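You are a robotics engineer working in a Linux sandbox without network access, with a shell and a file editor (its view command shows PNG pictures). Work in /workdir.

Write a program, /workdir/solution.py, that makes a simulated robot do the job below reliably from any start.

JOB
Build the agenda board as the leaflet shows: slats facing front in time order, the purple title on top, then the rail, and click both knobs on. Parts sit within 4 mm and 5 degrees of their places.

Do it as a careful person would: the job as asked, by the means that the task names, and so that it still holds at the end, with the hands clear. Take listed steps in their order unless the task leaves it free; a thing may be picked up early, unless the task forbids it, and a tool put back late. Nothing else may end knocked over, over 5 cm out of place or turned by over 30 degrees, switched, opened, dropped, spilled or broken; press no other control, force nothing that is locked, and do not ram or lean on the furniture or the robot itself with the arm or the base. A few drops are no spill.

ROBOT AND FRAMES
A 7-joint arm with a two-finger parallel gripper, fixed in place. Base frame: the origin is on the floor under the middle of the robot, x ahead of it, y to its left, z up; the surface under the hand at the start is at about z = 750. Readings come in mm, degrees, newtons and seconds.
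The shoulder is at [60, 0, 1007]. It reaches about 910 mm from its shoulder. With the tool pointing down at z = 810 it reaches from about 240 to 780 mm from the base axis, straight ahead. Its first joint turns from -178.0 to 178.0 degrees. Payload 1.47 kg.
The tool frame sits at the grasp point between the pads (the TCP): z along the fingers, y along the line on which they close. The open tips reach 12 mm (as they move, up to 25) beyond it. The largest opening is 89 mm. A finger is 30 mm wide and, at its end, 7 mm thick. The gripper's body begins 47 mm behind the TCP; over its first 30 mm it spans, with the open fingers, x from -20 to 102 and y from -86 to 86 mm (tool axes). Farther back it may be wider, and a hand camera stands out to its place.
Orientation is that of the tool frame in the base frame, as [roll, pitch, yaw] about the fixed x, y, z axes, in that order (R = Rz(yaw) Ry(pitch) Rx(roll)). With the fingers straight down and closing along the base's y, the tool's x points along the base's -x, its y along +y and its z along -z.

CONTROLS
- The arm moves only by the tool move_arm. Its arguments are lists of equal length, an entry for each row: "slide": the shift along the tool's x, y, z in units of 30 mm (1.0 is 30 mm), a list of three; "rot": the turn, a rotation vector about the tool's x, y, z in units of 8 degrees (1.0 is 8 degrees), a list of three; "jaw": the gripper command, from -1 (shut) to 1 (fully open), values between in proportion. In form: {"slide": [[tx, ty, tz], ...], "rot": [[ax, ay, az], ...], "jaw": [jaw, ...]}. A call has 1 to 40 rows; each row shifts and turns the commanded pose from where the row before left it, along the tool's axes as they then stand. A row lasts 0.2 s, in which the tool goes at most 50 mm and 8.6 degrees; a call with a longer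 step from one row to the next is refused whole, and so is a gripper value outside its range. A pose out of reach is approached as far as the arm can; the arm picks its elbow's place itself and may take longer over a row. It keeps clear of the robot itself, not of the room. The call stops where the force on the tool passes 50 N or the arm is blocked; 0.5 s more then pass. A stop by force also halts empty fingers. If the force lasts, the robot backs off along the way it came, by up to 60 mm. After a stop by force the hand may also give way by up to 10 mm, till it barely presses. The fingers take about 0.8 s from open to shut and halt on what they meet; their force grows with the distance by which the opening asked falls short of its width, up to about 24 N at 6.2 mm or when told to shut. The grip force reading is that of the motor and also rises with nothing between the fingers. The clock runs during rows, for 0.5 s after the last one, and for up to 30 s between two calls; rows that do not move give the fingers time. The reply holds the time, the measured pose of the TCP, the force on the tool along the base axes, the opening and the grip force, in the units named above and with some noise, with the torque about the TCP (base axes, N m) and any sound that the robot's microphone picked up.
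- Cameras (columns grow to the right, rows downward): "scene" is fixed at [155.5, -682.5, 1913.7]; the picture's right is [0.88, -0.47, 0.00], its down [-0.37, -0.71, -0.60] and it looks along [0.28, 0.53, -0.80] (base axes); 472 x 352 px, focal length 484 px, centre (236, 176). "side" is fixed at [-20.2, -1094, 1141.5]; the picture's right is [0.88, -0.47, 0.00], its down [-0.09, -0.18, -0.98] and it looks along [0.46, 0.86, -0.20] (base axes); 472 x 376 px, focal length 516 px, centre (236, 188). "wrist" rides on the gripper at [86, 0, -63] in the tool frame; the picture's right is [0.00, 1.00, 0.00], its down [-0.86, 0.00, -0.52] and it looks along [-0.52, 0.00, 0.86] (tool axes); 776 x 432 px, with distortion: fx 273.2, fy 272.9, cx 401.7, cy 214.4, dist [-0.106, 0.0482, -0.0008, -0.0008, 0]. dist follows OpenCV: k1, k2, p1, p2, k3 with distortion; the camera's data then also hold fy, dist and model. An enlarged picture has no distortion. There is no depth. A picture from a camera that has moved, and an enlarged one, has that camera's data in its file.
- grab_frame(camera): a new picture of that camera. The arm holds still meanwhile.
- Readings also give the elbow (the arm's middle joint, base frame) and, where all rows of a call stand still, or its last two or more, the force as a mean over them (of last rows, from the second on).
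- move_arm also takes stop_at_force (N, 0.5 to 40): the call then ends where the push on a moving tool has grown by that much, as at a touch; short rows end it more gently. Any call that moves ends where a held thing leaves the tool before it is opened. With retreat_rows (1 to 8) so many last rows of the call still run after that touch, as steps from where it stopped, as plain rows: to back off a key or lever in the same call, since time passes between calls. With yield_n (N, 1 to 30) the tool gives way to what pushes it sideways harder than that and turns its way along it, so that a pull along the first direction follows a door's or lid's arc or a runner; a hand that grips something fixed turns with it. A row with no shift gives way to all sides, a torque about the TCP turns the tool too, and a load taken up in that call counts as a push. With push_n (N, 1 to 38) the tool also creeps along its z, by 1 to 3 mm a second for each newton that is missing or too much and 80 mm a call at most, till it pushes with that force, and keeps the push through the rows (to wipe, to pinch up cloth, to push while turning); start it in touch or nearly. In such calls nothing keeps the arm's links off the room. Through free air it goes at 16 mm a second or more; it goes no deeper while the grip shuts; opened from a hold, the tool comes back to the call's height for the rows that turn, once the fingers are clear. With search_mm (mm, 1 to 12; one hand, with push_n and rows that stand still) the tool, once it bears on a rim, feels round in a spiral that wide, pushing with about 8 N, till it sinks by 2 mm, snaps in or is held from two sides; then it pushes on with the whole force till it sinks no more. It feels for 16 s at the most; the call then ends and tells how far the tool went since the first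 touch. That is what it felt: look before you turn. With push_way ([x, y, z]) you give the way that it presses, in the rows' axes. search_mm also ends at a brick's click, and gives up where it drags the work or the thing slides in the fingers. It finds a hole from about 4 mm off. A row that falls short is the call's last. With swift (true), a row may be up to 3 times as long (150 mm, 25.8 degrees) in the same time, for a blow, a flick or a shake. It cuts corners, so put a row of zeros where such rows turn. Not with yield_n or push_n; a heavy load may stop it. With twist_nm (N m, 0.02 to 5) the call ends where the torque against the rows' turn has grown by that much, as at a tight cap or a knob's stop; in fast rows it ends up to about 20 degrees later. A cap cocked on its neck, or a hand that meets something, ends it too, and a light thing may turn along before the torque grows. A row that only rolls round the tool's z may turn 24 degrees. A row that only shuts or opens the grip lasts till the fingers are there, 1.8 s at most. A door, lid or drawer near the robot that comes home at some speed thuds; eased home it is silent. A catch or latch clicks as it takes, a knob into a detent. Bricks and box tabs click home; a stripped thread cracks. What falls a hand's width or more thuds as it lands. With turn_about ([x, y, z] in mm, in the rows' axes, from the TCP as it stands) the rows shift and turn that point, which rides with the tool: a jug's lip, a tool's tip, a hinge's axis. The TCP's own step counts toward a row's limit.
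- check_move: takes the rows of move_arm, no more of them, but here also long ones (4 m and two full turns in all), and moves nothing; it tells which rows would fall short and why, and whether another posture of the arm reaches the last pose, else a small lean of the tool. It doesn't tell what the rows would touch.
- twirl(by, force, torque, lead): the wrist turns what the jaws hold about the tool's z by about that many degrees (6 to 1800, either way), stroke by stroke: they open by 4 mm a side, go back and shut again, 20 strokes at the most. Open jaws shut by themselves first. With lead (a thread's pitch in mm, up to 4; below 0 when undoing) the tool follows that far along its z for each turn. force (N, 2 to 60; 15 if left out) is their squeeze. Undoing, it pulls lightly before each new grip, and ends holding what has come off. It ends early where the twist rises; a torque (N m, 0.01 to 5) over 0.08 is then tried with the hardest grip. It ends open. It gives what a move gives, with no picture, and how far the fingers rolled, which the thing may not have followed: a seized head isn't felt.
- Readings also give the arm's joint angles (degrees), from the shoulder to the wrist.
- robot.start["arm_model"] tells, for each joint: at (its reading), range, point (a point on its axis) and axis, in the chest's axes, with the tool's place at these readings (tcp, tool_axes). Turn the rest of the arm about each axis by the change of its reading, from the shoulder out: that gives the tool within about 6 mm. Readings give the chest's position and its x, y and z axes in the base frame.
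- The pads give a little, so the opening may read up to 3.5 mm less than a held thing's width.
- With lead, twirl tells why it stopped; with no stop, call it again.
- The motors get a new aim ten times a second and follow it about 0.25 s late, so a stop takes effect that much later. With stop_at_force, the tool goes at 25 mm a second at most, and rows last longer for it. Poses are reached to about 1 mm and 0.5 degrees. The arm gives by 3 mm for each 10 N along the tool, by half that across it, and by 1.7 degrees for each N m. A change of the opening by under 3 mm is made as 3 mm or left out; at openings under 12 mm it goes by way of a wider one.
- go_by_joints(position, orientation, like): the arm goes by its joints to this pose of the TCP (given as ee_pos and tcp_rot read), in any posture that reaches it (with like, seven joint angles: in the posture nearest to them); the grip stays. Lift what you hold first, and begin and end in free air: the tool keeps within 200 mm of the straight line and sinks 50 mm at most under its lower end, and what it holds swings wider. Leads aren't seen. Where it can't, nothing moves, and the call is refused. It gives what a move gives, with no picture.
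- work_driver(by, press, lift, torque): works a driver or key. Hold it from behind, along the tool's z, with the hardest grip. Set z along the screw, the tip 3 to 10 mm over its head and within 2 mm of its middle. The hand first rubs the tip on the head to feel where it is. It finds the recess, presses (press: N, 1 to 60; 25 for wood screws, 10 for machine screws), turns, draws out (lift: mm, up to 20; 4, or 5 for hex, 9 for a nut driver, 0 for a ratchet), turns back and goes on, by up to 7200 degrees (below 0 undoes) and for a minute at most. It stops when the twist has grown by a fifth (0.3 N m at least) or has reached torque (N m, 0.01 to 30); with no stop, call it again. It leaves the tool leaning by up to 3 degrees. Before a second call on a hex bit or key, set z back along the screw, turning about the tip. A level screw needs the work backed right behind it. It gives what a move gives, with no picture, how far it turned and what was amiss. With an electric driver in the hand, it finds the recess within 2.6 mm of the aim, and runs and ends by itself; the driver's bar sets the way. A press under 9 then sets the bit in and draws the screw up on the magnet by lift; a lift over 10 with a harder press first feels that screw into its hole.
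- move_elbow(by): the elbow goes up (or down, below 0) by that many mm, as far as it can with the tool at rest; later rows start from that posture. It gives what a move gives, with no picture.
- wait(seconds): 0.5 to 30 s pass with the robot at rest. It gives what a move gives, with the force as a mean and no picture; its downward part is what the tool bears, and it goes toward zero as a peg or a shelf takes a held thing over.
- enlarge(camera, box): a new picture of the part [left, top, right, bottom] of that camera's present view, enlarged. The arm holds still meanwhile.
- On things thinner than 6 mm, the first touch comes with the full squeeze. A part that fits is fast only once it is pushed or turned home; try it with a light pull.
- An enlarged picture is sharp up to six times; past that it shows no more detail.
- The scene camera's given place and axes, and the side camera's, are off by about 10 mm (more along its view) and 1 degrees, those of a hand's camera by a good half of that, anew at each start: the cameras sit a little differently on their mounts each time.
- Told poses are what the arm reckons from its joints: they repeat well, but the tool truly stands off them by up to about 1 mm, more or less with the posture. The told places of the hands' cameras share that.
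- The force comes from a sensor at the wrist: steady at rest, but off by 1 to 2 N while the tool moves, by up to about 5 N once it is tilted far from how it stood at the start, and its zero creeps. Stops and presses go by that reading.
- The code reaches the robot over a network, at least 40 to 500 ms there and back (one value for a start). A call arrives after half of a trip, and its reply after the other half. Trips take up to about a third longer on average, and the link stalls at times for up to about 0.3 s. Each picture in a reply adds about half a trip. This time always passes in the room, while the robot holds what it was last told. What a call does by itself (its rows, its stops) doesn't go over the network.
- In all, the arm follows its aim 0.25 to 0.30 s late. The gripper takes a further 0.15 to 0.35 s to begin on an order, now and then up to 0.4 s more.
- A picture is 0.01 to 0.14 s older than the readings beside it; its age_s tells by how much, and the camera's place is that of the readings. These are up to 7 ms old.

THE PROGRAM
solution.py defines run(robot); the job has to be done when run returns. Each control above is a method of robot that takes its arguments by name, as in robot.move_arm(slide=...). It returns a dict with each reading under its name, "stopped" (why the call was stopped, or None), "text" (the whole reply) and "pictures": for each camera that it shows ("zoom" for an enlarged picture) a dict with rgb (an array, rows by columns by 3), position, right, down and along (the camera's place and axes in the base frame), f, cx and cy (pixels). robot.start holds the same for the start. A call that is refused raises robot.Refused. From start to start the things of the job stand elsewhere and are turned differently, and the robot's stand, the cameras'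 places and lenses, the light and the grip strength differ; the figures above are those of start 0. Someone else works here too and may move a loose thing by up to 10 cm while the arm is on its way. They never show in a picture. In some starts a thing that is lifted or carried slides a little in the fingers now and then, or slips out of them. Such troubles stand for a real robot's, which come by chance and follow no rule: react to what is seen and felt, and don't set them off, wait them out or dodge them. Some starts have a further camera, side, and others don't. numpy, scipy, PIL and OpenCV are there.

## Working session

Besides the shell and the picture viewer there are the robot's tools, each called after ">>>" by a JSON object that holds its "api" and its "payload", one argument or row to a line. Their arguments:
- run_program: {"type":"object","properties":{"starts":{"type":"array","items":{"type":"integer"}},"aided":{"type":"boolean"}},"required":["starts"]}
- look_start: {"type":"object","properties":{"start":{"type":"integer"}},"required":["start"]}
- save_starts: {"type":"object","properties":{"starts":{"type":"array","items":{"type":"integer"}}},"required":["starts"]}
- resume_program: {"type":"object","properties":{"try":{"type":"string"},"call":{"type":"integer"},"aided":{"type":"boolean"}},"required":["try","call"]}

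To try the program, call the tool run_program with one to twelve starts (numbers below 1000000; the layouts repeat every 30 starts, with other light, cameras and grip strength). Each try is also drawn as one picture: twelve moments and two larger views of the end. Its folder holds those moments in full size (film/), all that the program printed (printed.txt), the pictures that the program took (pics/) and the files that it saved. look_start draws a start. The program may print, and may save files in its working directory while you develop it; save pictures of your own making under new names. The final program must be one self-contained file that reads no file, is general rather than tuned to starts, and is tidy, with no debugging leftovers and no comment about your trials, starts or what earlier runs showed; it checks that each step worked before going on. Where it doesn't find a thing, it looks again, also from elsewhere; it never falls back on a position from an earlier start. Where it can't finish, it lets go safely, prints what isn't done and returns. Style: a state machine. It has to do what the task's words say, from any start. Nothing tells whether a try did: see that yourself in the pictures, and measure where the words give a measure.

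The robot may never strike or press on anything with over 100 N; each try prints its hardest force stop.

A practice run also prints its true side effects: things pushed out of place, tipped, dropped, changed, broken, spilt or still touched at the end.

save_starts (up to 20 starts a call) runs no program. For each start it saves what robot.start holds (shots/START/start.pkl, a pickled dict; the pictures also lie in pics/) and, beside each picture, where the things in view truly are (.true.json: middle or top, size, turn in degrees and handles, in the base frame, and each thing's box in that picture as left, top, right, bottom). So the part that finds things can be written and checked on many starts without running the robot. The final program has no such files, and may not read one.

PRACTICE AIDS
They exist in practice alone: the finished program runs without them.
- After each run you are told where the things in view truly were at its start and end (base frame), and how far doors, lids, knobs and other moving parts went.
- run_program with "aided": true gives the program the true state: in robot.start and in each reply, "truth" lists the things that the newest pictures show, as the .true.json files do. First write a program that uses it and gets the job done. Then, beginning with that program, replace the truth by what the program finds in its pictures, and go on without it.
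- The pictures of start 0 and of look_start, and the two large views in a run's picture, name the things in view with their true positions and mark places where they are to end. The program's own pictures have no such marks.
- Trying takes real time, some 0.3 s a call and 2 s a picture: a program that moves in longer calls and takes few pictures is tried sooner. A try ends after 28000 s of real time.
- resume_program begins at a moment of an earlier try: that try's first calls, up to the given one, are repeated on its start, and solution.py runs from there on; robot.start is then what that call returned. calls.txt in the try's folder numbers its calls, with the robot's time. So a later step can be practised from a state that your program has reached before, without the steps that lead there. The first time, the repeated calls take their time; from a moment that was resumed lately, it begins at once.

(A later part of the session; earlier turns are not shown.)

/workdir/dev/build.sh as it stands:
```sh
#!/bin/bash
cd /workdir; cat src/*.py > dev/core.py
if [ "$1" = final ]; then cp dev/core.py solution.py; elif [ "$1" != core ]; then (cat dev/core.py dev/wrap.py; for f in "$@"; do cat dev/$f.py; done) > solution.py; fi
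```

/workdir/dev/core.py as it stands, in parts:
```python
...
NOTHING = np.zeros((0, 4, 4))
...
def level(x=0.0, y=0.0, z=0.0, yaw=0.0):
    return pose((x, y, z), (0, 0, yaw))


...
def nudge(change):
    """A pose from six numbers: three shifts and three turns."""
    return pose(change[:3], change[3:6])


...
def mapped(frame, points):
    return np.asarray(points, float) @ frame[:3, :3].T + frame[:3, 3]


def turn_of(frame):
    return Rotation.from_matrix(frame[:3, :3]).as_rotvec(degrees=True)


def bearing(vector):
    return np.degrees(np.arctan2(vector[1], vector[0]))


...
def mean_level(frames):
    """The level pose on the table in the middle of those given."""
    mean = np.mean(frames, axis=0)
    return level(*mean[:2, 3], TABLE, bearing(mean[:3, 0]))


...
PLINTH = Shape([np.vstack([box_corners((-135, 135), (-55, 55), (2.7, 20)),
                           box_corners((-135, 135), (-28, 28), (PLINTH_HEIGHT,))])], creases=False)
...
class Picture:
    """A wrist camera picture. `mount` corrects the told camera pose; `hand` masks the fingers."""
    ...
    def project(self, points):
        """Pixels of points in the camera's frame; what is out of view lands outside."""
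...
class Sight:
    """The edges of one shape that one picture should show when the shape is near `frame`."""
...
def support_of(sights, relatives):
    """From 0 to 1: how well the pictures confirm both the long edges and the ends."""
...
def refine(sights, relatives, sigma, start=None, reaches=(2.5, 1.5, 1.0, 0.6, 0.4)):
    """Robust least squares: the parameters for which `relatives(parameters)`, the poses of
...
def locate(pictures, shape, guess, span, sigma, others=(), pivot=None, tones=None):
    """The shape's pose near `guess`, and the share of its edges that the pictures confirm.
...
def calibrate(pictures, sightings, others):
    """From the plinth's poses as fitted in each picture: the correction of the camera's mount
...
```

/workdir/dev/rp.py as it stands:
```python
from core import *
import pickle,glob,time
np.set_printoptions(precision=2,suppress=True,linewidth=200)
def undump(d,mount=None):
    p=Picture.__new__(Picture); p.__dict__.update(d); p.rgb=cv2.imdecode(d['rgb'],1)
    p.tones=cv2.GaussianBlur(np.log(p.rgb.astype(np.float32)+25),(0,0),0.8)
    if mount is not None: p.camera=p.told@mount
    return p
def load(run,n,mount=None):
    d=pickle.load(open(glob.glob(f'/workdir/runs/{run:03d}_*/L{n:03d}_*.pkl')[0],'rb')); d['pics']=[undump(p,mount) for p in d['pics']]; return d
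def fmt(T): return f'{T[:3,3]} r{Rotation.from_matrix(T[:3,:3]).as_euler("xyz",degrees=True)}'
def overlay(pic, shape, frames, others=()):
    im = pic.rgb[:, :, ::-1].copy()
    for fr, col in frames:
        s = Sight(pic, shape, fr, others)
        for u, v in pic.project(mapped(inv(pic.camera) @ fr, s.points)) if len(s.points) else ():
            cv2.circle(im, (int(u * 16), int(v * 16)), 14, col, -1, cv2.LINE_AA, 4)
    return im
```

```bash
cd /workdir/dev; ./build.sh core; ls ../shots | tr '\n' ' '; python3 - <<'E'
import json,glob
for f in glob.glob('/workdir/shots/29/**/*.true.json',recursive=True)[:1]:
    d=json.load(open(f))
    for t in (d if isinstance(d,list) else d.get('things',d)):
        if 'plinth' in str(t): print(t)
E
cat > t38.py <<'E'
from rp import *
import sys,core
def L(run,n):
    d=pickle.load(open(glob.glob(f'/workdir/runs/{run}/L{n:03d}_*.pkl')[0],'rb')); d['pics']=[undump(p) for p in d['pics']]; return d
ds=[L('027_start119',n) for n in (1,2,3,4)]
pics=[d['pics'][0] for d in ds]; sg=[d['at'] for d in ds]
for sub in ([0,1,2,3],[0,1,2],[0,1,3],[0,2,3],[1,2,3]):
    m,p,s=calibrate([pics[i] for i in sub],[sg[i] for i in sub],NOTHING)
    print(sub,m[:3,3],turn_of(m),fmt(p),round(s,2))
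E
timeout 200 python3 t38.py
```

```text
0 1 10 100 101 102 11 12 13 14 15 16 17 18 19 2 20 21 22 23 24 25 26 27 28 29 3 30 31 32 33 34 35 36 37 38 39 4 5 6 7 8 9 {'name': 'agenda plinth', 'centre': [516.0, 20.0, 768.0], 'size': [270.0, 110.0, 36.0], 'yaw': -93.0, 'tilt': 0, 'foot_top_z': [750.0, 786.0], 'box': [164, 163, 349, 236]}
[0, 1, 2, 3] [ 2.43 -6.47 -6.89] [-0.5  -0.09 -1.67] [519.36  21.81 750.03] r[-0.   -0.   88.07] 0.8
[0, 1, 2] [-0.38  1.17 -7.73] [-0.01 -0.21  0.2 ] [519.11  23.7  750.12] r[-0.    0.   86.34] 0.88
[0, 1, 3] [ 1.93 -5.21 -6.41] [-0.47 -0.09 -1.38] [519.01  21.08 749.83] r[-0.   -0.   87.75] 0.91
[0, 2, 3] [ 4.72 -5.14 -6.15] [-0.31 -0.4  -1.23] [520.29  21.99 749.72] r[-0.   -0.   87.56] 0.91
[1, 2, 3] [-0.06 -4.32 -5.57] [-0.14  0.23 -1.39] [519.5   22.63 749.97] r[-0.   0.  87.8] 0.88
```

```bash
cd /workdir; cat > solution.py <<'E'
import pickle
def run(robot):
    out=[]
    for k in range(3):
        r=robot.enlarge(camera="wrist", box=[336, 36, 467, 267]); p=r["pictures"]["zoom"]
        print(p["position"], p["right"], p["along"], p.get("age_s"))
        out.append(p)
        r=robot.wait(seconds=0.5); print(r["ee_pos"], r["tcp_rot"], r["joint angles"])
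    pickle.dump(out, open("p.pkl","wb"))
E
```

```text
(no output)
```

>>> {"api": "resume_program", "payload": {
  "try": "027_start119",
  "call": 15
}}

```text
start 119: the program ran to its end; ended at 35 s after 6 calls; force stops 0; side effects: none; picture: runs/028_start119/film.png
truly, at the start (base frame, mm): agenda plinth middle [516.0, 20.0, 768.0], turned -93.0 degrees; grooved post middle [695.0, -174.0, 864.0], turned -61.0 degrees; grooved post middle [723.0, -226.0, 864.0], turned 119.0 degrees; blue slat middle [559.0, 344.0, 768.0], turned -78.0 degrees; teal slat middle [658.0, 365.0, 768.0], turned -78.0 degrees; green slat middle [492.0, 330.0, 768.0], turned -78.0 degrees; yellow slat middle [592.0, 351.0, 768.0], turned -78.0 degrees; orange slat middle [459.0, 323.0, 768.0], turned -78.0 degrees; red slat middle [625.0, 358.0, 768.0], turned -78.0 degrees; purple slat middle [525.0, 337.0, 768.0], turned -78.0 degrees; top rail middle [498.0, -273.0, 768.0], turned -98.0 degrees; black knob middle [569.0, -265.0, 763.0], turned 12.0 degrees; black knob middle [571.0, -336.0, 763.0], turned 101.0 degrees; rail rest middle [498.0, -273.0, 757.0], turned -98.0 degrees
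truly, at the end (base frame, mm): agenda plinth middle [516.0, 20.0, 768.0], turned -93.0 degrees; grooved post middle [695.0, -174.0, 864.0], turned -61.0 degrees; grooved post middle [723.0, -226.0, 864.0], turned 119.0 degrees; blue slat middle [559.0, 344.0, 768.0], turned -78.0 degrees; teal slat middle [658.0, 365.0, 768.0], turned -78.0 degrees; green slat middle [492.0, 330.0, 768.0], turned -78.0 degrees; yellow slat middle [592.0, 351.0, 768.0], turned -78.0 degrees; orange slat middle [459.0, 323.0, 768.0], turned -78.0 degrees; red slat middle [625.0, 358.0, 768.0], turned -78.0 degrees; purple slat middle [525.0, 337.0, 768.0], turned -78.0 degrees; top rail middle [498.0, -273.0, 768.0], turned -98.0 degrees; black knob middle [569.0, -265.0, 763.0], turned 12.0 degrees; black knob middle [571.0, -336.0, 763.0], turned 101.0 degrees; rail rest middle [498.0, -273.0, 757.0], turned -98.0 degrees; post block middle [709.0, -200.0, 768.0], turned -61.0 degrees; red plug middle [598.0, -485.0, 756.0], turned -90.0 degrees
[ 509.  -129.1 1145.2] [ 0.9946 -0.1034 -0.0011] [ 0.0126  0.1324 -0.9912] 0.042
[505.5, -156.4, 1041.6] [-179.7, -38.8, 83.9] [96.8, -17.5, -125.1, 96.4, 21.4, 89.2, -114.9]
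[ 509.  -129.2 1144.8] [ 0.9946 -0.1034 -0.0021] [ 0.0117  0.1324 -0.9912] 0.031
[505.5, -156.4, 1041.7] [-179.7, -38.8, 83.9] [96.8, -17.5, -125.1, 96.4, 21.4, 89.2, -114.9]
[ 509.  -129.2 1144.9] [ 0.9946 -0.1034 -0.0021] [ 0.0117  0.1323 -0.9912] 0.024
[505.5, -156.4, 1041.7] [-179.7, -38.8, 83.9] [96.8, -17.5, -125.1, 96.4, 21.4, 89.2, -114.9]
```

```bash
cd /workdir/dev; cat > t39.py <<'E'
from rp import *
import sys,core
def L(run,n):
    d=pickle.load(open(glob.glob(f'/workdir/runs/{run}/L{n:03d}_*.pkl')[0],'rb')); d['pics']=[undump(p) for p in d['pics']]; return d
ds=[L('027_start119',n) for n in (1,2,3,4)]
pics=[d['pics'][0] for d in ds]; sg=[d['at'] for d in ds]
for data in pickle.load(open('/workdir/runs/028_start119/p.pkl','rb')):
    p=Picture(data,np.eye(4),pics[3].hand)
    at,s=locate([p],PLINTH,sg[3],(3,3,3,0,0,1),(20,20,12,1,1,12))
    print(fmt(at),s)
    m,pl,s=calibrate(pics[:3]+[p],sg[:3]+[at],NOTHING)
    print('  ',m[:3,3],turn_of(m),fmt(pl),round(s,2))
# per picture: the mount that explains it given the true plinth
true=level(516,20,750,87)
for p,a in zip(pics,sg):
    m=inv(p.told)@true@inv(a)@p.told
    print(m[:3,3],turn_of(m), fmt(p.told))
E
timeout 200 python3 t39.py; cat ../runs/028_start119/printed.txt | head -3; ls ../runs/027_start119/pics | head
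```

```text
[520.03  19.88 744.51] r[-0.57  0.04 86.24] 1.0
   [ 2.68 -6.35 -6.75] [-0.49 -0.12 -1.67] [519.3   21.78 750.02] r[-0.   -0.   88.07] 0.8
[520.06  19.93 744.48] r[-0.62  0.04 86.22] 1.0
   [ 2.62 -6.43 -6.81] [-0.5  -0.12 -1.65] [519.31  21.82 750.03] r[-0.   -0.   88.05] 0.8
[520.07  19.95 744.52] r[-0.6   0.04 86.23] 0.9938164985935343
   [ 2.69 -6.43 -6.76] [-0.51 -0.13 -1.65] [519.31  21.81 750.03] r[-0.   -0.   88.04] 0.8
[ 2.12 -0.68 -4.47] [-0.47 -0.38 -0.65] [ 706.5    5.5 1145.1] r[148.93   0.01 -49.39]
[ 3.27  1.27 -6.67] [ 0.31 -0.09 -0.5 ] [ 526.9  168.6 1145.2] r[-172.67    0.01 -169.87]
[ 3.94  1.45 -4.86] [ 0.2   0.09 -0.39] [ 338.9   33.4 1146.6] r[-171.36   -0.25 -123.47]
[ 0.96 -0.1  -5.5 ] [ 0.05 -0.53 -0.73] [ 509.1 -129.  1145.1] r[-172.37    0.07   -5.96]
[ 509.  -129.1 1145.2] [ 0.9946 -0.1034 -0.0011] [ 0.0126  0.1324 -0.9912] 0.042
[505.5, -156.4, 1041.6] [-179.7, -38.8, 83.9] [96.8, -17.5, -125.1, 96.4, 21.4, 89.2, -114.9]
[ 509.  -129.2 1144.8] [ 0.9946 -0.1034 -0.0021] [ 0.0117  0.1324 -0.9912] 0.031
000_scene.json
000_scene.png
000_side.json
000_side.png
000_wrist.json
000_wrist.png
006_wrist.json
006_wrist.png
009_wrist.json
009_wrist.png
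```

```bash
cd /workdir/dev; cat > t40.py <<'E'
from rp import *
import sys,core,json,os,re
def cal(pictures, sightings, others, ss, sr):
    plinth = mean_level(sightings)
    sigma = np.array([6, 6, 6, 0.5, 0.5, 0.5, 8, 8, 0.4, 0.01, 0.01, 3] + ([ss]*3+[sr]*3) * len(pictures))
    def relatives(values):
        return [inv(picture.told @ nudge(values[:6])) @ plinth @ nudge(values[6:12]) @ nudge(stray)
                for picture, stray in zip(pictures, values[12:].reshape(-1, 6))]
    def relatives(values):
        return [inv(picture.told @ nudge(stray) @ nudge(values[:6])) @ plinth @ nudge(values[6:12])
                for picture, stray in zip(pictures, values[12:].reshape(-1, 6))]
    def corners(poses):
        return np.ravel([picture.project(mapped(relative, PLINTH.corners))
                         for picture, relative in zip(pictures, poses)])
    seen = corners([inv(picture.camera) @ at for picture, at in zip(pictures, sightings)])
    values = least_squares(lambda trial: np.r_[corners(relatives(trial)) - seen, trial / sigma],
                           np.zeros(len(sigma)), loss="soft_l1", x_scale=sigma).x
    for reaches in ((4, 3, 2), (1.5, 1.0, 0.6, 0.6)):
        sights = [Sight(picture, PLINTH, picture.camera @ relative, others)
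                  for picture, relative in zip(pictures, relatives(values))]
        values = refine(sights, relatives, sigma, values, reaches)
    return nudge(values[:6]), plinth @ nudge(values[6:12]), support_of(sights, relatives(values)), values[12:].reshape(-1,6)
def truth(n):
    d=json.load(open(glob.glob(f'/workdir/shots/{n%30}/**/*.true.json',recursive=True)[0]))
    for f in glob.glob(f'/workdir/shots/{n%30}/**/*.true.json',recursive=True):
        d=json.load(open(f))
        for t in (d if isinstance(d,list) else d.get('things',d)):
            if t['name']=='agenda plinth': return np.array([*t['centre'][:2],t['yaw']])
if __name__=='__main__':
    seen=set(); rows=[]
    for r in sorted(glob.glob('/workdir/runs/0*_start*'),reverse=True):
        n=int(r.split('start')[1])
        fs=[f'{r}/L00{k}_PLINTH.pkl' for k in (1,2,3,4)]
        if n in seen or not all(map(os.path.exists,fs)) or int(os.path.basename(r)[:3])<15: continue
        ds=[pickle.load(open(f,'rb')) for f in fs]
        if min(d['sup'] for d in ds)<0.6: continue
        seen.add(n)
        pics=[undump(d['pics'][0]) for d in ds]; sg=[d['at'] for d in ds]; T=truth(n)
        out=[calibrate(pics,sg,NOTHING)]+[cal(pics,sg,NOTHING,*v) for v in ((0.3,0.05),(0.4,0.1),(0.5,0.2))]
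        errs=[[*(o[1][:2,3]-T[:2]),(bearing(o[1][:3,0])-T[2]+90)%180-90,o[2]] for o in out]
        rows.append(errs); print(n,*[np.array(e) for e in errs],flush=True)
    rows=np.array(rows); print(np.sqrt((rows**2).mean(axis=0))); print(np.abs(rows).max(axis=0)); print(rows.min(axis=0)[:,3])
E
timeout 550 python3 t40.py
```

```text
68 [ 0.69 -0.99 -0.47  1.  ] [ 0.72 -0.97 -0.46  1.  ] [ 0.76 -0.93 -0.44  1.  ] [ 0.78 -0.85 -0.4   1.  ]
120 [-0.36 -0.63  0.37  0.97] [-0.3  -0.55  0.44  0.97] [-0.24 -0.47  0.5   0.98] [-0.16 -0.37  0.54  0.97]
119 [3.36 1.81 1.07 0.8 ] [3.39 1.89 0.3  0.88] [3.03 1.87 0.08 0.93] [ 2.16  0.61 -0.14  0.98]
118 [-0.26  0.23  0.24  0.99] [-0.3   0.24  0.23  0.99] [-0.36  0.29  0.21  0.99] [-0.49  0.45  0.17  0.98]
117 [ 0.2   1.07 -0.36  1.  ] [ 0.17  1.01 -0.38  1.  ] [ 0.13  0.92 -0.4   1.  ] [ 0.04  0.73 -0.41  1.  ]
116 [-0.68  0.76 -0.15  0.98] [-0.59  0.73 -0.22  0.98] [-0.42  0.75 -0.28  0.98] [-0.13  0.88 -0.32  0.97]
115 [0.61 0.18 0.33 0.97] [0.66 0.21 0.31 0.97] [0.74 0.27 0.28 0.97] [0.89 0.43 0.28 0.97]
114 [-0.9  -0.54  0.39  0.98] [-0.98 -0.58  0.43  0.98] [-1.11 -0.62  0.47  0.99] [-1.38 -0.61  0.51  0.98]
110 [ 0.25  0.18 -0.3   0.95] [ 0.28  0.15 -0.3   0.95] [ 0.29  0.16 -0.3   0.95] [ 0.27  0.25 -0.3   0.95]
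108 [0.67 0.27 0.1  0.99] [0.66 0.3  0.15 0.99] [0.65 0.25 0.2  0.99] [0.59 0.06 0.26 0.99]
104 [0.68 0.02 0.16 1.  ] [0.71 0.04 0.14 1.  ] [0.75 0.06 0.11 1.  ] [0.81 0.07 0.04 1.  ]
100 [ 0.6   0.5  -0.37  0.99] [ 0.63  0.48 -0.38  0.99] [ 0.66  0.46 -0.39  0.99] [ 0.69  0.45 -0.43  0.99]
9 [-0.19 -0.8   0.12  0.96] [-0.21 -0.83  0.15  0.96] [-0.25 -0.87  0.2   0.96] [-0.27 -0.94  0.31  0.96]
7 [-0.53 -1.68  0.42  1.  ] [-0.53 -1.79  0.36  0.99] [-0.58 -1.97  0.28  0.99] [-0.75 -2.27  0.22  0.99]
4 [0.58 0.38 0.49 0.98] [0.59 0.45 0.54 0.98] [0.6  0.53 0.59 0.98] [0.64 0.6  0.64 0.98]
13 [2.55 0.07 0.39 0.96] [2.47 0.24 0.45 0.97] [2.35 0.27 0.44 0.96] [2.07 0.25 0.35 0.97]
11 [-0.02  1.57  0.02  0.99] [-0.1   1.54  0.06  1.  ] [-0.12  1.5   0.08  1.  ] [-0.16  1.45  0.13  1.  ]
1 [-0.38 -0.94  0.36  0.98] [-0.25 -0.88  0.31  0.99] [-0.02 -0.68  0.3   0.99] [ 0.31 -0.28  0.28  0.99]
6 [-0.84 -1.37 -0.21  0.97] [-0.72 -1.35 -0.24  0.98] [-0.58 -1.32 -0.27  0.98] [-0.37 -1.26 -0.28  0.98]
3 [ 0.79 -1.29 -0.29  1.  ] [ 0.64 -1.12 -0.12  1.  ] [ 0.49 -1.04 -0.03  1.  ] [ 0.3  -1.03 -0.01  1.  ]
0 [-0.07 -0.38  0.53  0.96] [-0.14 -0.38  0.49  0.97] [-0.25 -0.36  0.45  0.97] [-0.44 -0.27  0.39  0.97]
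113 [-0.19  0.89 -0.37  0.97] [-0.22  0.94 -0.24  0.97] [-0.27  0.98 -0.15  0.97] [-0.35  1.05 -0.07  0.97]
112 [ 0.44 -0.27 -0.21  0.97] [ 0.41 -0.3  -0.19  0.97] [ 0.36 -0.39 -0.17  0.97] [ 0.27 -0.63 -0.16  0.97]
111 [-0.15 -0.95 -0.04  0.98] [-0.17 -0.87 -0.04  0.98] [-0.19 -0.78 -0.09  0.98] [-0.19 -0.6  -0.22  0.98]
109 [-0.61 -0.41 -0.35  0.95] [-0.53 -0.38 -0.31  1.  ] [-0.26 -0.44 -0.31  1.  ] [ 0.08 -0.62 -0.34  1.  ]
107 [-0.4   0.08 -0.05  0.97] [-0.32  0.14 -0.07  0.97] [-0.17  0.31 -0.1   0.98] [ 0.06  0.75 -0.14  0.98]
106 [-0.5   1.28  0.35  0.97] [-0.42  1.3   0.34  0.98] [-0.36  1.36  0.33  0.98] [-0.3   1.49  0.32  0.98]
105 [0.02 0.2  0.17 0.99] [0.06 0.24 0.14 0.99] [0.13 0.31 0.09 0.99] [ 0.22  0.47 -0.    0.99]
102 [0.11 0.37 0.38 0.98] [0.18 0.3  0.38 0.98] [0.3  0.17 0.39 0.98] [ 0.52 -0.03  0.42  0.98]
101 [0.17 1.95 0.07 0.99] [0.16 1.94 0.08 1.  ] [0.16 1.92 0.09 1.  ] [0.17 1.89 0.12 0.99]
65 [-0.57  0.86 -0.48  1.  ] [-0.52  0.85 -0.54  1.  ] [-0.45  0.84 -0.59  1.  ] [-0.32  0.87 -0.63  1.  ]
64 [ 0.82 -0.56  0.17  0.98] [ 0.79 -0.39  0.29  0.98] [ 0.75 -0.29  0.36  0.98] [ 0.68 -0.21  0.38  0.98]
62 [-1.54  0.44  0.38  0.98] [-1.51  0.46  0.4   0.98] [-1.43  0.49  0.44  0.98] [-1.27  0.57  0.51  0.98]
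103 [-0.74 -1.69 -0.12  0.98] [-0.76 -1.62 -0.08  0.98] [-0.77 -1.57 -0.06  0.98] [-0.78 -1.52 -0.06  0.98]
84 [-0.44  0.94  0.47  0.96] [-0.64  1.22  0.58  0.85] [-0.83  1.1   0.59  0.85] [-1.39  0.64  0.61  0.87]
80 [-0.28 -1.44 -0.56  0.97] [-0.25 -1.42 -0.55  0.97] [-0.21 -1.36 -0.52  0.97] [-0.15 -1.19 -0.46  0.97]
78 [-0.38 -1.05  0.04  0.99] [-0.44 -0.97  0.08  0.99] [-0.5  -0.93  0.08  0.99] [-0.64 -0.96  0.04  0.99]
77 [-0.01 -0.42 -0.02  0.99] [-0.17 -0.38 -0.02  0.99] [-0.31 -0.3  -0.02  0.99] [-0.54 -0.03 -0.04  0.99]
66 [-0.05 -0.11 -0.3   0.98] [-0.03 -0.17 -0.35  0.98] [-0.02 -0.26 -0.42  0.98] [-0.03 -0.42 -0.56  0.98]
63 [-1.47 -0.81 -0.32  0.95] [-1.58 -0.82 -0.42  1.  ] [-1.37 -0.71 -0.45  1.  ] [-0.97 -0.43 -0.49  1.  ]
61 [-0.07  1.23  0.22  0.96] [-0.07  1.24  0.21  0.96] [-0.08  1.27  0.2   0.97] [0.06 1.22 0.13 0.97]
60 [ 0.06 -0.61  0.57  0.97] [-0.09 -0.64  0.46  0.97] [-0.34 -0.63  0.3   0.99] [-0.7  -0.47  0.11  0.99]
23 [ 1.54  0.39 -0.28  0.99] [ 1.56  0.33 -0.32  0.99] [ 1.51  0.29 -0.39  0.99] [ 1.4   0.24 -0.47  0.99]
10 [-1.28 -0.14 -0.53  0.98] [-1.25 -0.11 -0.54  0.98] [-1.09 -0.06 -0.56  0.98] [-0.74  0.07 -0.6   0.98]
58 [ 0.12 -0.98  0.14  0.99] [ 0.1  -0.97  0.16  0.99] [ 0.06 -0.94  0.18  0.99] [ 0.01 -0.84  0.21  0.99]
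57 [-1.12  0.13 -0.43  0.98] [-1.03  0.15 -0.37  0.98] [-0.92  0.12 -0.29  0.97] [-0.78 -0.05 -0.23  0.98]
56 [ 0.3   1.   -0.17  0.98] [ 0.33  0.93 -0.19  0.97] [ 0.35  0.86 -0.2   0.97] [ 0.39  0.81 -0.19  0.97]
55 [-0.29  1.22  0.01  0.98] [-0.25  1.17  0.03  0.98] [-0.15  1.07  0.04  0.98] [0.04 0.86 0.08 0.98]
54 [0.03 0.06 0.47 0.97] [-0.2   0.05  0.56  0.99] [-0.54  0.01  0.66  0.99] [-0.99  0.03  0.7   0.99]
53 [ 0.63 -0.15 -0.29  0.99] [ 0.68 -0.14 -0.35  0.99] [ 0.74 -0.08 -0.43  0.99] [ 0.85  0.08 -0.52  0.99]
52 [-0.5   1.32 -0.12  0.98] [-0.4   1.36 -0.08  0.98] [-0.24  1.36 -0.03  0.98] [0.   1.25 0.01 0.98]
50 [ 0.01  0.01 -0.32  0.98] [-0.04 -0.02 -0.34  0.98] [-0.14 -0.07 -0.37  0.98] [-0.34 -0.12 -0.46  0.98]
46 [0.64 0.66 0.18 0.97] [0.62 0.59 0.19 0.97] [0.49 0.57 0.21 0.97] [0.33 0.63 0.23 0.97]
40 [-1.34  1.2  -0.33  0.98] [-1.31  1.17 -0.32  0.98] [-1.25  1.13 -0.34  0.98] [-1.07  0.94 -0.32  0.98]
33 [ 0.39  0.01 -0.14  0.99] [ 0.39 -0.02 -0.15  0.99] [ 0.38 -0.09 -0.16  0.99] [ 0.33 -0.22 -0.16  0.99]
31 [ 0.76 -1.09  0.43  0.98] [ 0.75 -1.21  0.23  0.98] [ 0.6  -1.2   0.07  0.99] [ 0.48 -1.14 -0.11  0.99]
[[0.85 0.89 0.35 0.98]
 [0.84 0.89 0.33 0.98]
 [0.79 0.88 0.33 0.98]
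 [0.73 0.83 0.35 0.98]]
[[3.36 1.95 1.07 1.  ]
 [3.39 1.94 0.58 1.  ]
 [3.03 1.97 0.66 1.  ]
 [2.16 2.27 0.7  1.  ]]
[0.8  0.85 0.85 0.87]
```

```bash
cd /workdir/runs; for r in 021 027; do grep -h go_b $r*/log.txt | sed -E 's/F\[[^]]*\]//' | cut -c1-150 | head -24; echo; done
```

```text
   #2 5.9 go_b0  [430.0, -188.8, 1163.3] [179.8, -28.9, -27.2]  w88.8 j[-39, -34, 9, 126, 8, 59, -6] e[-27, 82, 1280]  
   #2 5.9 go_b0  [429.2, -189.5, 1163.2] [179.9, -29.0, -27.2]  w88.7 j[-39, -34, 9, 126, 8, 59, -6] e[-28, 82, 1279]  
   #137 261.0 go_b0  [450.2, 49.4, 1150.5] [-179.9, -20.4, 0.1]  w88.7 j[17, -32, -6, 122, -8, 69, 13] e[-42, -37, 1284]  
   #189 350.1 go_b0  [450.2, 49.5, 1150.6] [-180.0, -19.9, 0.2]  w88.4 j[17, -31, -6, 122, -7, 70, 13] e[-40, -36, 1285]  
   #240 428.9 go_b0  [450.2, 49.8, 1149.8] [180.0, -19.9, 0.0]  w88.7 j[17, -31, -6, 122, -7, 70, 13] e[-40, -36, 1285]  
   #2 5.7 go_b0  [429.8, -189.9, 1162.5] [-179.8, -28.8, -27.1]  w88.9 j[-39, -33, 8, 126, 8, 59, -6] e[-27, 80, 1280]  
   #2 4.8 go_b0  [429.8, -189.9, 1162.2] [-179.9, -28.9, -26.9]  w88.8 j[-40, -34, 9, 126, 8, 59, -7] e[-27, 82, 1280]  
   #2 6.0 go_b0  [429.6, -189.1, 1162.6] [-179.9, -28.8, -27.3]  w88.8 j[-39, -34, 8, 126, 8, 59, -6] e[-28, 81, 1280]  
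   #144 278.5 go_b0  [450.1, 49.4, 1150.1] [179.8, -19.9, 0.1]  w88.4 j[17, -31, -6, 122, -7, 70, 13] e[-40, -36, 1285]  
   #237 442.5 go_b0  [449.6, 49.8, 1149.9] [179.9, -20.1, 0.0]  w88.8 j[17, -31, -5, 122, -7, 70, 13] e[-41, -36, 1285]  
   #2 6.1 go_b0  [430.5, -188.8, 1162.9] [179.8, -29.0, -27.1]  w88.8 j[-40, -34, 9, 126, 8, 59, -6] e[-26, 82, 1280]  
   #157 316.1 go_b0  [450.2, 49.8, 1150.5] [-179.7, -20.0, 0.0]  w88.8 j[17, -31, -6, 122, -7, 70, 13] e[-41, -37, 1285]  
   #208 408.4 go_b0  [449.9, 50.5, 1149.6] [179.9, -20.1, 0.1]  w88.8 j[17, -31, -6, 122, -8, 69, 13] e[-41, -37, 1285]  
   #2 5.3 go_b0  [430.1, -189.7, 1162.5] [-180.0, -28.9, -27.0]  w88.8 j[-40, -34, 9, 126, 8, 59, -6] e[-27, 82, 1280]  
   #106 237.1 go_b0  [450.2, 50.0, 1150.0] [179.9, -20.0, -0.2]  w18.0 j[17, -31, -5, 122, -7, 70, 13] e[-41, -35, 1285]  
   #135 300.2 go_b0  [450.1, 50.1, 1150.0] [-180.0, -19.9, -0.2]  w88.8 j[17, -31, -5, 122, -7, 70, 13] e[-40, -35, 1285]  
   #2 5.5 go_b0  [430.2, -189.4, 1162.4] [180.0, -28.9, -27.2]  w88.7 j[-39, -34, 8, 126, 7, 59, -6] e[-27, 80, 1280]  
   #89 185.6 go_b0  [449.8, 50.5, 1150.1] [-179.8, -20.0, -0.1]  w88.7 j[17, -31, -6, 122, -7, 70, 13] e[-41, -36, 1285]  
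   #164 330.6 go_b0  [450.4, 50.6, 1150.0] [179.9, -19.8, 0.3]  w88.7 j[17, -31, -5, 122, -7, 70, 13] e[-40, -35, 1285]  
   #240 461.4 go_b0  [450.2, 50.1, 1149.7] [-179.9, -20.1, 0.1]  w88.7 j[17, -31, -6, 122, -7, 69, 13] e[-41, -36, 1285]  
   #2 5.2 go_b0  [430.2, -189.6, 1162.9] [179.8, -28.9, -27.2]  w88.8 j[-40, -34, 9, 126, 8, 59, -6] e[-26, 82, 1280]  
   #87 180.1 go_b0  [449.8, 50.0, 1150.1] [179.9, -20.2, 0.1]  w88.3 j[17, -31, -6, 122, -7, 69, 13] e[-42, -36, 1284]  
   #122 240.8 go_b0  [450.1, 50.4, 1149.4] [179.9, -19.9, -0.1]  w18.0 j[17, -31, -5, 122, -7, 70, 13] e[-40, -35, 1285]  
   #198 379.5 go_b0  [450.2, 49.9, 1150.1] [-180.0, -20.2, -0.1]  w88.8 j[17, -31, -5, 122, -7, 69, 13] e[-42, -35, 1285]  

   #2 5.8 go_b0  [430.4, -189.2, 1163.1] [179.9, -29.1, -27.1]  w88.8 j[4, -36, -22, 125, -20, 61, 16] e[-73, -30, 1272]  
   #93 179.5 go_b0  [449.8, 50.3, 1150.2] [-179.8, -20.1, -0.2]  w88.8 j[8, -31, 1, 122, -3, 69, 9] e[-45, -14, 1285]  
   #162 303.7 go_b0  [449.8, 50.4, 1149.9] [-179.9, -19.8, -0.3]  w88.8 j[8, -31, 1, 122, -3, 69, 10] e[-45, -14, 1285]  
   #211 401.6 go_b0  [450.3, 50.8, 1150.1] [179.9, -19.9, 0.0]  w88.8 j[8, -31, 1, 122, -3, 69, 9] e[-44, -14, 1285]  
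   #233 454.4 go_b0  [450.0, 50.6, 1150.4] [179.8, -19.8, 0.0]  w18.2 j[8, -31, 1, 122, -3, 70, 9] e[-44, -14, 1286]  
   #263 520.5 go_b0  [450.0, 50.2, 1149.0] [-180.0, -19.9, 0.1]  w88.8 j[8, -31, 1, 122, -3, 69, 9] e[-45, -14, 1285]  
   #2 6.3 go_b0  [429.3, -189.8, 1162.9] [179.9, -29.1, -27.0]  w88.9 j[4, -37, -22, 125, -21, 61, 16] e[-74, -30, 1271]  
   #17 49.8 go_b0  [450.1, 49.8, 1150.5] [-179.9, -20.0, 0.1]  w88.9 j[8, -31, 1, 122, -3, 69, 9] e[-45, -14, 1285]  
   #69 132.4 go_b0  [349.7, 484.9, 1038.8] [-179.9, -28.0, 59.0]  w18.6 j[54, -2, 5, 118, 0, 36, 0] e[80, 35, 1302]  
   #2 5.9 go_b0  [430.6, -189.7, 1162.9] [-180.0, -28.7, -27.1]  w88.8 j[-67, -38, 27, 124, 26, 64, -20] e[25, 143, 1266]  
   #201 450.1 go_b0  [450.1, 50.1, 1149.5] [179.8, -19.8, -0.2]  w88.8 j[8, -31, 1, 122, -3, 69, 10] e[-44, -13, 1286]  
   #222 495.8 go_b0  [413.7, 250.4, 1071.6] [179.9, -0.2, 35.4]  w18.4 j[35, -9, 0, 110, 0, 79, 0] e[64, 4, 1305]  
   #2 5.3 go_b0  [430.4, -189.8, 1163.0] [179.9, -28.8, -27.1]  w88.8 j[-67, -38, 27, 124, 26, 64, -20] e[25, 142, 1266]  
   #93 174.7 go_b0  [586.4, 262.6, 1036.2] [-179.8, -31.0, 26.2]  w17.5 j[1, 1, 26, 117, -1, 31, 1] e[112, 24, 1299]  
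   #219 428.9 go_b0  [552.4, 267.7, 1037.0] [179.8, -30.6, 28.6]  w18.0 j[27, -4, 1, 122, 0, 31, 0] e[87, 15, 1303]  
   #288 541.9 go_b0  [449.8, 50.1, 1150.2] [180.0, -19.7, 0.0]  w88.8 j[8, -31, 1, 122, -3, 70, 9] e[-44, -14, 1286]  
   #2 5.3 go_b0  [430.2, -190.3, 1162.7] [-179.8, -28.9, -27.2]  w88.7 j[-67, -38, 27, 125, 26, 63, -20] e[24, 143, 1266]  
   #19 55.4 go_b0  [449.4, 49.7, 1150.2] [180.0, -20.1, 0.1]  w88.7 j[8, -31, 1, 122, -3, 69, 9] e[-46, -13, 1285]  
   #120 257.5 go_b0  [450.1, 49.6, 1149.7] [179.9, -19.9, 0.1]  w88.7 j[8, -31, 1, 122, -3, 69, 9] e[-44, -14, 1285]  
   #170 360.3 go_b0  [450.3, 49.9, 1149.7] [179.9, -20.1, 0.1]  w88.4 j[8, -31, 1, 122, -3, 69, 9] e[-45, -14, 1285]  
   #2 5.4 go_b0  [429.7, -189.2, 1162.8] [-179.8, -29.0, -27.1]  w88.8 j[-67, -39, 27, 125, 26, 64, -21] e[24, 145, 1265]  
   #47 100.7 go_b0  [450.0, 49.6, 1150.1] [-180.0, -20.2, -0.2]  w88.8 j[8, -31, 1, 122, -3, 69, 9] e[-46, -14, 1285]  
   #141 274.6 go_b0  [449.8, 50.2, 1149.6] [-179.9, -20.1, 0.0]  w88.8 j[7, -31, 1, 122, -2, 69, 9] e[-46, -12, 1285]  
   #219 409.3 go_b0  [449.8, 50.4, 1149.8] [180.0, -19.9, -0.1]  w88.8 j[7, -31, 1, 122, -2, 69, 9] e[-45, -12, 1285]  
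```

```bash
cd /workdir/runs; grep -n -A14 "PLAN orange" 027_start120/log.txt | cut -c1-220 | head -40; sed -n '/== PICK orange/,/== CARRY orange/p' 027_start120/log.txt | cut -c1-220 | tail -12; sed -n '/== CARRY orange/,/== PICK red/p' 027_start120/log.txt | cut -c1-200 | head -50; cat ../dev/t37.py
```

```text
342:== PLAN orange call 162 real 389
343-  grasp [-8.    0.   34.62] r[180. -20. 180.] lean 12 direct True
344-== PICK orange call 162 real 389
345-   #163 339.6 move1  [295.8, 243.2, 1035.7] [180.0, -32.3, 45.6] F[0.3, 0.7, -0.3] w20.3 j[54, -55, -7, 160, -11, 43, 9] e[-57, -174, 1218]  
346-   #164 341.0 go_b0  [296.1, 242.9, 1035.9] [180.0, -32.3, 45.6] F[0.3, 0.5, -0.1] w20.3 j[46, -54, 0, 160, 0, 42, 0] e[-86, -149, 1220]  
347-  route [array([433., 308., 824.])] 0.0s
348-   #165 344.0 move10  [432.9, 308.0, 823.6] [167.1, -19.4, 102.8] F[0.2, 0.6, -0.5] w20.3 j[83, 12, -43, 138, 58, 22, -111] e[107, 95, 1285]  
349-   #166 enlarge [335, 87, 465, 316] (436, 776, 3) f507.6
350-  L052_SLAT sup 1.00 d [-0.11  1.19 -0.05] r [ 0.   -0.01 -0.28] at [441.08 301.08 755.64] r[  0.08  -0.02 -81.8 ] 0.1s
351-  contrast 0.7
352-   #167 347.2 move8 4 [434.6, 308.6, 790.2] [167.1, -19.4, 102.8] F[0.4, 0.4, -0.1] w20.3 j[78, 19, -37, 135, 71, 22, -122] e[119, 124, 1271]  
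353-   #168 348.7 move1  [434.4, 308.5, 790.1] [167.3, -19.5, 102.6] F[-0.1, 0.5, 0.3] w5.1 j[78, 19, -38, 135, 70, 22, -121] e[119, 124, 1271]  
354-   #169 351.0 move7 12 [433.7, 307.5, 823.7] [167.3, -19.5, 102.7] F[0.5, 0.4, -4.1] w6.4 j[82, 12, -42, 138, 58, 22, -111] e[109, 93, 1285]  
355-== GAUGE orange call 169 real 400
356-   #170 enlarge [348, 74, 477, 178] (436, 776, 3) f1096.9
  route [array([433., 308., 824.])] 0.0s
   #165 344.0 move10  [432.9, 308.0, 823.6] [167.1, -19.4, 102.8] F[0.2, 0.6, -0.5] w20.3 j[83, 12, -43, 138, 58, 22, -111] e[107, 95, 1285]  
   #166 enlarge [335, 87, 465, 316] (436, 776, 3) f507.6
  L052_SLAT sup 1.00 d [-0.11  1.19 -0.05] r [ 0.   -0.01 -0.28] at [441.08 301.08 755.64] r[  0.08  -0.02 -81.8 ] 0.1s
  contrast 0.7
   #167 347.2 move8 4 [434.6, 308.6, 790.2] [167.1, -19.4, 102.8] F[0.4, 0.4, -0.1] w20.3 j[78, 19, -37, 135, 71, 22, -122] e[119, 124, 1271]  
   #168 348.7 move1  [434.4, 308.5, 790.1] [167.3, -19.5, 102.6] F[-0.1, 0.5, 0.3] w5.1 j[78, 19, -38, 135, 70, 22, -121] e[119, 124, 1271]  
   #169 351.0 move7 12 [433.7, 307.5, 823.7] [167.3, -19.5, 102.7] F[0.5, 0.4, -4.1] w6.4 j[82, 12, -42, 138, 58, 22, -111] e[109, 93, 1285]  
== GAUGE orange call 169 real 400
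   #170 enlarge [348, 74, 477, 178] (436, 776, 3) f1096.9
  L053_SLAT sup 0.97 d [0.27 1.29 0.  ] r [-0.07 -0.    0.1 ] at [443.5  300.81 789.71] r[ 11.95  -0.02 -81.69] 0.1s
== CARRY orange call 170 real 401
== CARRY orange call 170 real 401
  route [array([ 507.,  175., 1018.]), array([ 507.,  105., 1018.])] 0.0s
   #171 355.9 move16  [506.3, 174.7, 1018.7] [-179.9, -20.4, -7.4] F[-0.1, 0.6, -0.9] w4.8 j[65, -15, -36, 126, -26, 52, 50] e[73, -44, 1301]  
   #172 357.4 move2  [506.2, 104.7, 1018.8] [-179.9, -19.9, -7.4] F[0.3, 0.6, -0.6] w4.8 j[59, -22, -38, 131, -29, 52, 43] e[52, -77, 1294]  
== INSERT orange call 172 real 407
   #173 enlarge [347, 56, 476, 177] (436, 776, 3) f937.4
  L054_SLAT sup 0.94 d [0.49 0.57 0.  ] r [ 0.03 -0.    0.18] at [498.9  103.99 983.83] r[ -0.15  -0.1  172.36] 0.1s
  L055_POST sup 0.89 d [-0.38 -1.05  0.62] r [0.11 0.01 0.02] at [603.28  90.64 758.17] r[ -0.11  -0.03 172.39] 0.4s
   #174 359.9 move3 4 [508.5, 104.8, 1007.9] [179.8, -11.9, -7.2] F[0.1, 0.6, -0.6] w4.8 j[64, -16, -45, 125, -20, 58, 36] e[73, -58, 1299]  
   #175 362.1 move6 3.5 [508.3, 105.0, 997.9] [179.8, -12.0, -7.2] F[0.2, 0.4, -0.2] w4.8 j[64, -16, -45, 126, -20, 56, 36] e[74, -56, 1299]  
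   #176 363.4 move2 3.5 [511.6, 103.9, 997.7] [179.8, -12.0, -7.2] F[0.1, 0.7, -0.3] w4.8 j[64, -15, -46, 126, -20, 56, 36] e[76, -53, 1300]  
   #177 366.8 move12 3.5 [505.6, 104.8, 978.9] [179.8, -19.7, -7.4] F[0.2, 0.6, -0.6] w4.8 j[60, -19, -41, 135, -30, 45, 45] e[60, -68, 1297]  
   #178 368.9 move13 5 [506.2, 105.5, 960.5] [-179.8, -20.4, -7.5] F[0.5, 0.8, -0.5] w4.8 j[59, -18, -41, 138, -31, 41, 46] e[63, -61, 1298]  stopped in row 6: the force on the tool changed by as much
   #179 371.7 move9 9 [506.4, 105.3, 918.8] [179.9, -19.6, -7.4] F[0.8, 0.6, 4.5] w4.8 j[59, -12, -43, 140, -29, 33, 45] e[79, -39, 1302]  
== RELEASE orange call 179 real 423
   #180 373.6 move1  [506.2, 105.3, 919.0] [179.9, -19.6, -7.4] F[0.2, 0.6, -0.3] w20.8 j[59, -12, -43, 140, -29, 33, 45] e[78, -39, 1302]  
   #181 375.8 move6  [505.6, 104.6, 1016.5] [179.9, -20.1, -7.4] F[0.0, 0.7, -0.3] w20.8 j[57, -21, -36, 131, -28, 51, 43] e[50, -73, 1296]  
== CHECK orange call 181 real 427
   #182 377.9 move1  [505.8, 104.6, 1016.3] [179.9, -20.1, -7.4] F[0.1, 0.7, -0.2] w88.8 j[57, -21, -36, 131, -28, 51, 43] e[50, -72, 1296]  
  route [array([ 440.,  187., 1068.])] 0.0s
   #183 380.3 move7  [439.5, 187.4, 1068.0] [179.9, -2.7, 26.4] F[0.4, 0.2, 0.1] w88.8 j[72, -18, -39, 114, -12, 77, 10] e[76, -58, 1299]  
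   #184 enlarge [432, 39, 621, 249] (436, 776, 3) f534.2
  L056_SLAT sup 1.00 d [-0.    0.43  0.07] r [0.01 0.   0.13] at [498.58 104.94 882.12] r[  0.01   0.   172.5 ] 0.1s
  contrast 0.66
== FIND red call 184 real 431
  route [array([ 457.,  283., 1035.])] 0.0s
   #185 383.2 move6  [456.4, 283.3, 1033.9] [-180.0, -34.2, 35.7] F[0.0, 0.7, -0.2] w88.8 j[70, -24, -34, 139, -27, 29, 19] e[62, -82, 1293]  
   #186 enlarge [356, 91, 538, 215] (436, 776, 3) f920.6
  L057_SLAT sup 0.13 d [-5.78 -3.63  0.  ] r [-0.01  0.   -7.48] at [600.76 325.16 756.  ] r[ -0.01   0.   -90.07] 0.5s
  route [array([ 472.,  204., 1034.])] 0.0s
   #187 385.9 move3  [471.4, 203.3, 1033.8] [-180.0, -35.6, 26.5] F[0.2, 0.5, -0.4] w88.8 j[62, -31, -34, 144, -35, 30, 25] e[31, -115, 1280]  
   ?? text out of reach, approached as far as the arm can: row 1
   #188 387.1 move0  [471.4, 203.4, 1032.4] [-180.0, -35.5, 26.5] F[0.2, 0.5, -0.2] w88.8 j[53, -29, -26, 145, -26, 27, 19] e[19, -94, 1286]  
   #189 enlarge [331, 102, 529, 203] (436, 776, 3) f1037.3
  L058_SLAT sup 0.19 d [ 48.42 -13.3   -0.01] r [ 0.01 -0.   -6.79] at [615.45 190.31 755.99] r[  0.01   0.   -86.53] 0.5s
  route [array([ 448.,  359., 1035.])] 0.0s
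   #190 390.2 move4  [447.4, 359.4, 1035.3] [-179.9, -32.9, 42.7] F[0.4, 0.5, -0.1] w88.8 j[69, -12, -25, 131, -11, 28, 8] e[75, -23, 1303]  
   #191 enlarge [372, 86, 541, 219] (436, 776, 3) f857.4
  L059_SLAT sup 0.18 d [24.6   4.4   0.01] r [ 0.    0.   -4.93] at [602.2  376.39 756.01] r[  0.     0.   -87.52] 0.5s
!! TROUBLE FIND the red was not found
== RECOVER red call 191 real 441
== SURVEY red call 191 real 441
  route [array([ 521., -304., 1164.])] 0.0s
   #192 396.4 move17  [522.0, -304.1, 1163.3] [179.9, -28.2, -33.4] F[-0.1, 0.5, -0.4] w88.8 j[39, -16, -63, 102, -20, 58, 14] e[46, -71, 1296]  
   #193 grab_frame  (432, 776, 3) f273.2
  route [array([ 357.,   26., 1162.])] 0.0s
   #194 400.8 move10  [357.3, 25.5, 1162.5] [-179.9, -30.2, 5.0] F[0.0, 0.6, -0.2] w88.8 j[35, -60, -14, 138, -22, 73, 21] e[-122, -140, 1197]  
   ?? text out of reach, approached as far as the arm can: row 1
   #195 402.1 move0  [357.4, 25.5, 1162.2] [-180.0, -30.2, 5.0] F[0.0, 0.6, -0.1] w88.8 j[28, -59, -11, 138, -18, 71, 17] e[-133, -116, 1202]  
   #196 grab_frame  (432, 776, 3) f273.2
import re,glob,numpy as np,collections,sys
rows=collections.defaultdict(list)
for d in sorted(sum([glob.glob('/workdir/runs/'+p) for p in sys.argv[1:]],[])):
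    L=open(d+'/log.txt').read().split('\n'); lean=0; prev=None; st=None
    for l in L:
        m=re.match(r'  grasp .* lean (\S+)',l)
        if m: lean=float(m[1])
        if l.startswith('=='): st=l.split()[1:3]
        m=re.match(r'\s+#(\d+) \S+ move(\d+) (\S*) (\[.*?\]) (\[.*?\]) F(\[.*?\]) w(\S+).* e\[.*?\](.*)',l)
        if m:
            F=np.array(eval(m[6]))
            if st[0]=='PICK' and m[3]=='12':
                k=st[1] if st[1] in('post','rail','knob') else f'slat{abs(lean):.0f}'
                rows[k].append((round(F[2]-pre[2],1),round(float(np.hypot(*(prev-pre)[:2])),1),float(m[7]),d[-12:],st[1],m[8].strip()[:12]))
            pre,prev=prev,F
for k,v in sorted(rows.items()):
    v.sort(); print(k,len(v),'dFz',np.percentile([r[0] for r in v],(0,5,50,95,100)).round(1),'side at grip',np.percentile([r[1] for r in v],(50,95,100)).round(1),[r for r in v[:2]])
```

```bash
cd /workdir/dev; cat raw.py; ls ../runs/027_start120/pics | tr '\n' ' ' | cut -c1-900; grep -n "SLOT_DEPTH\|HOLDER_FLOOR" ../src/a_geometry.py; python3 raw.py 027_start120:52 027_start120:53 027_start120:57
```

```text
# raw.py run:n[:k] ... : gamma-lifted pictures without and with overlay
from rp import *
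import core,sys
ims=[]
for a in sys.argv[1:]:
    r,n,*k=a.split(':'); d=pickle.load(open(glob.glob(f'/workdir/runs/{r}/L{int(n):03d}_*.pkl')[0],'rb')); sh=getattr(core,d['shape'])
    p=undump(d['pics'][int(k[0]) if k else 0]); p.rgb=np.uint8(np.clip((p.rgb/np.percentile(p.rgb,98))**0.7,0,1)*255)
    ims.append(np.hstack([cv2.resize(i,(776,436)) for i in (p.rgb[:,:,::-1],overlay(p,sh,[(d['guess'],(0,0,255)),(d['at'],(0,255,0))],d['others']))]))
cv2.imwrite('../tmp/a.png',np.vstack(ims))
000_scene.json 000_scene.png 000_side.json 000_side.png 000_wrist.json 000_wrist.png 006_wrist.json 006_wrist.png 009_wrist.json 009_wrist.png 011_zoom.json 011_zoom.png 014_zoom.json 014_zoom.png 016_zoom.json 016_zoom.png 019_zoom.json 019_zoom.png 022_zoom.json 022_zoom.png 024_zoom.json 024_zoom.png 028_zoom.json 028_zoom.png 033_zoom.json 033_zoom.png 034_zoom.json 034_zoom.png 038_zoom.json 038_zoom.png 040_zoom.json 040_zoom.png 046_zoom.json 046_zoom.png 047_zoom.json 047_zoom.png 054_zoom.json 054_zoom.png 058_zoom.json 058_zoom.png 063_zoom.json 063_zoom.png 064_zoom.json 064_zoom.png 068_zoom.json 068_zoom.png 069_zoom.json 069_zoom.png 075_zoom.json 075_zoom.png 076_zoom.json 076_zoom.png 082_zoom.json 082_zoom.png 085_zoom.json 085_zoom.png 090_zoom.json 090_zoom.png 094_zoom.json 094_zoom.png 098_zoom.json 098_zoom.png 111_zoom.json 111_zoom.png 114_zoom.json 114_zoom.png 1
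249:BLOCK_SOCKET_X, HOLDER_FLOOR, SLOT_DEPTH, REST_HEIGHT = 30.0, 6.0, 9.0, 14.0
```

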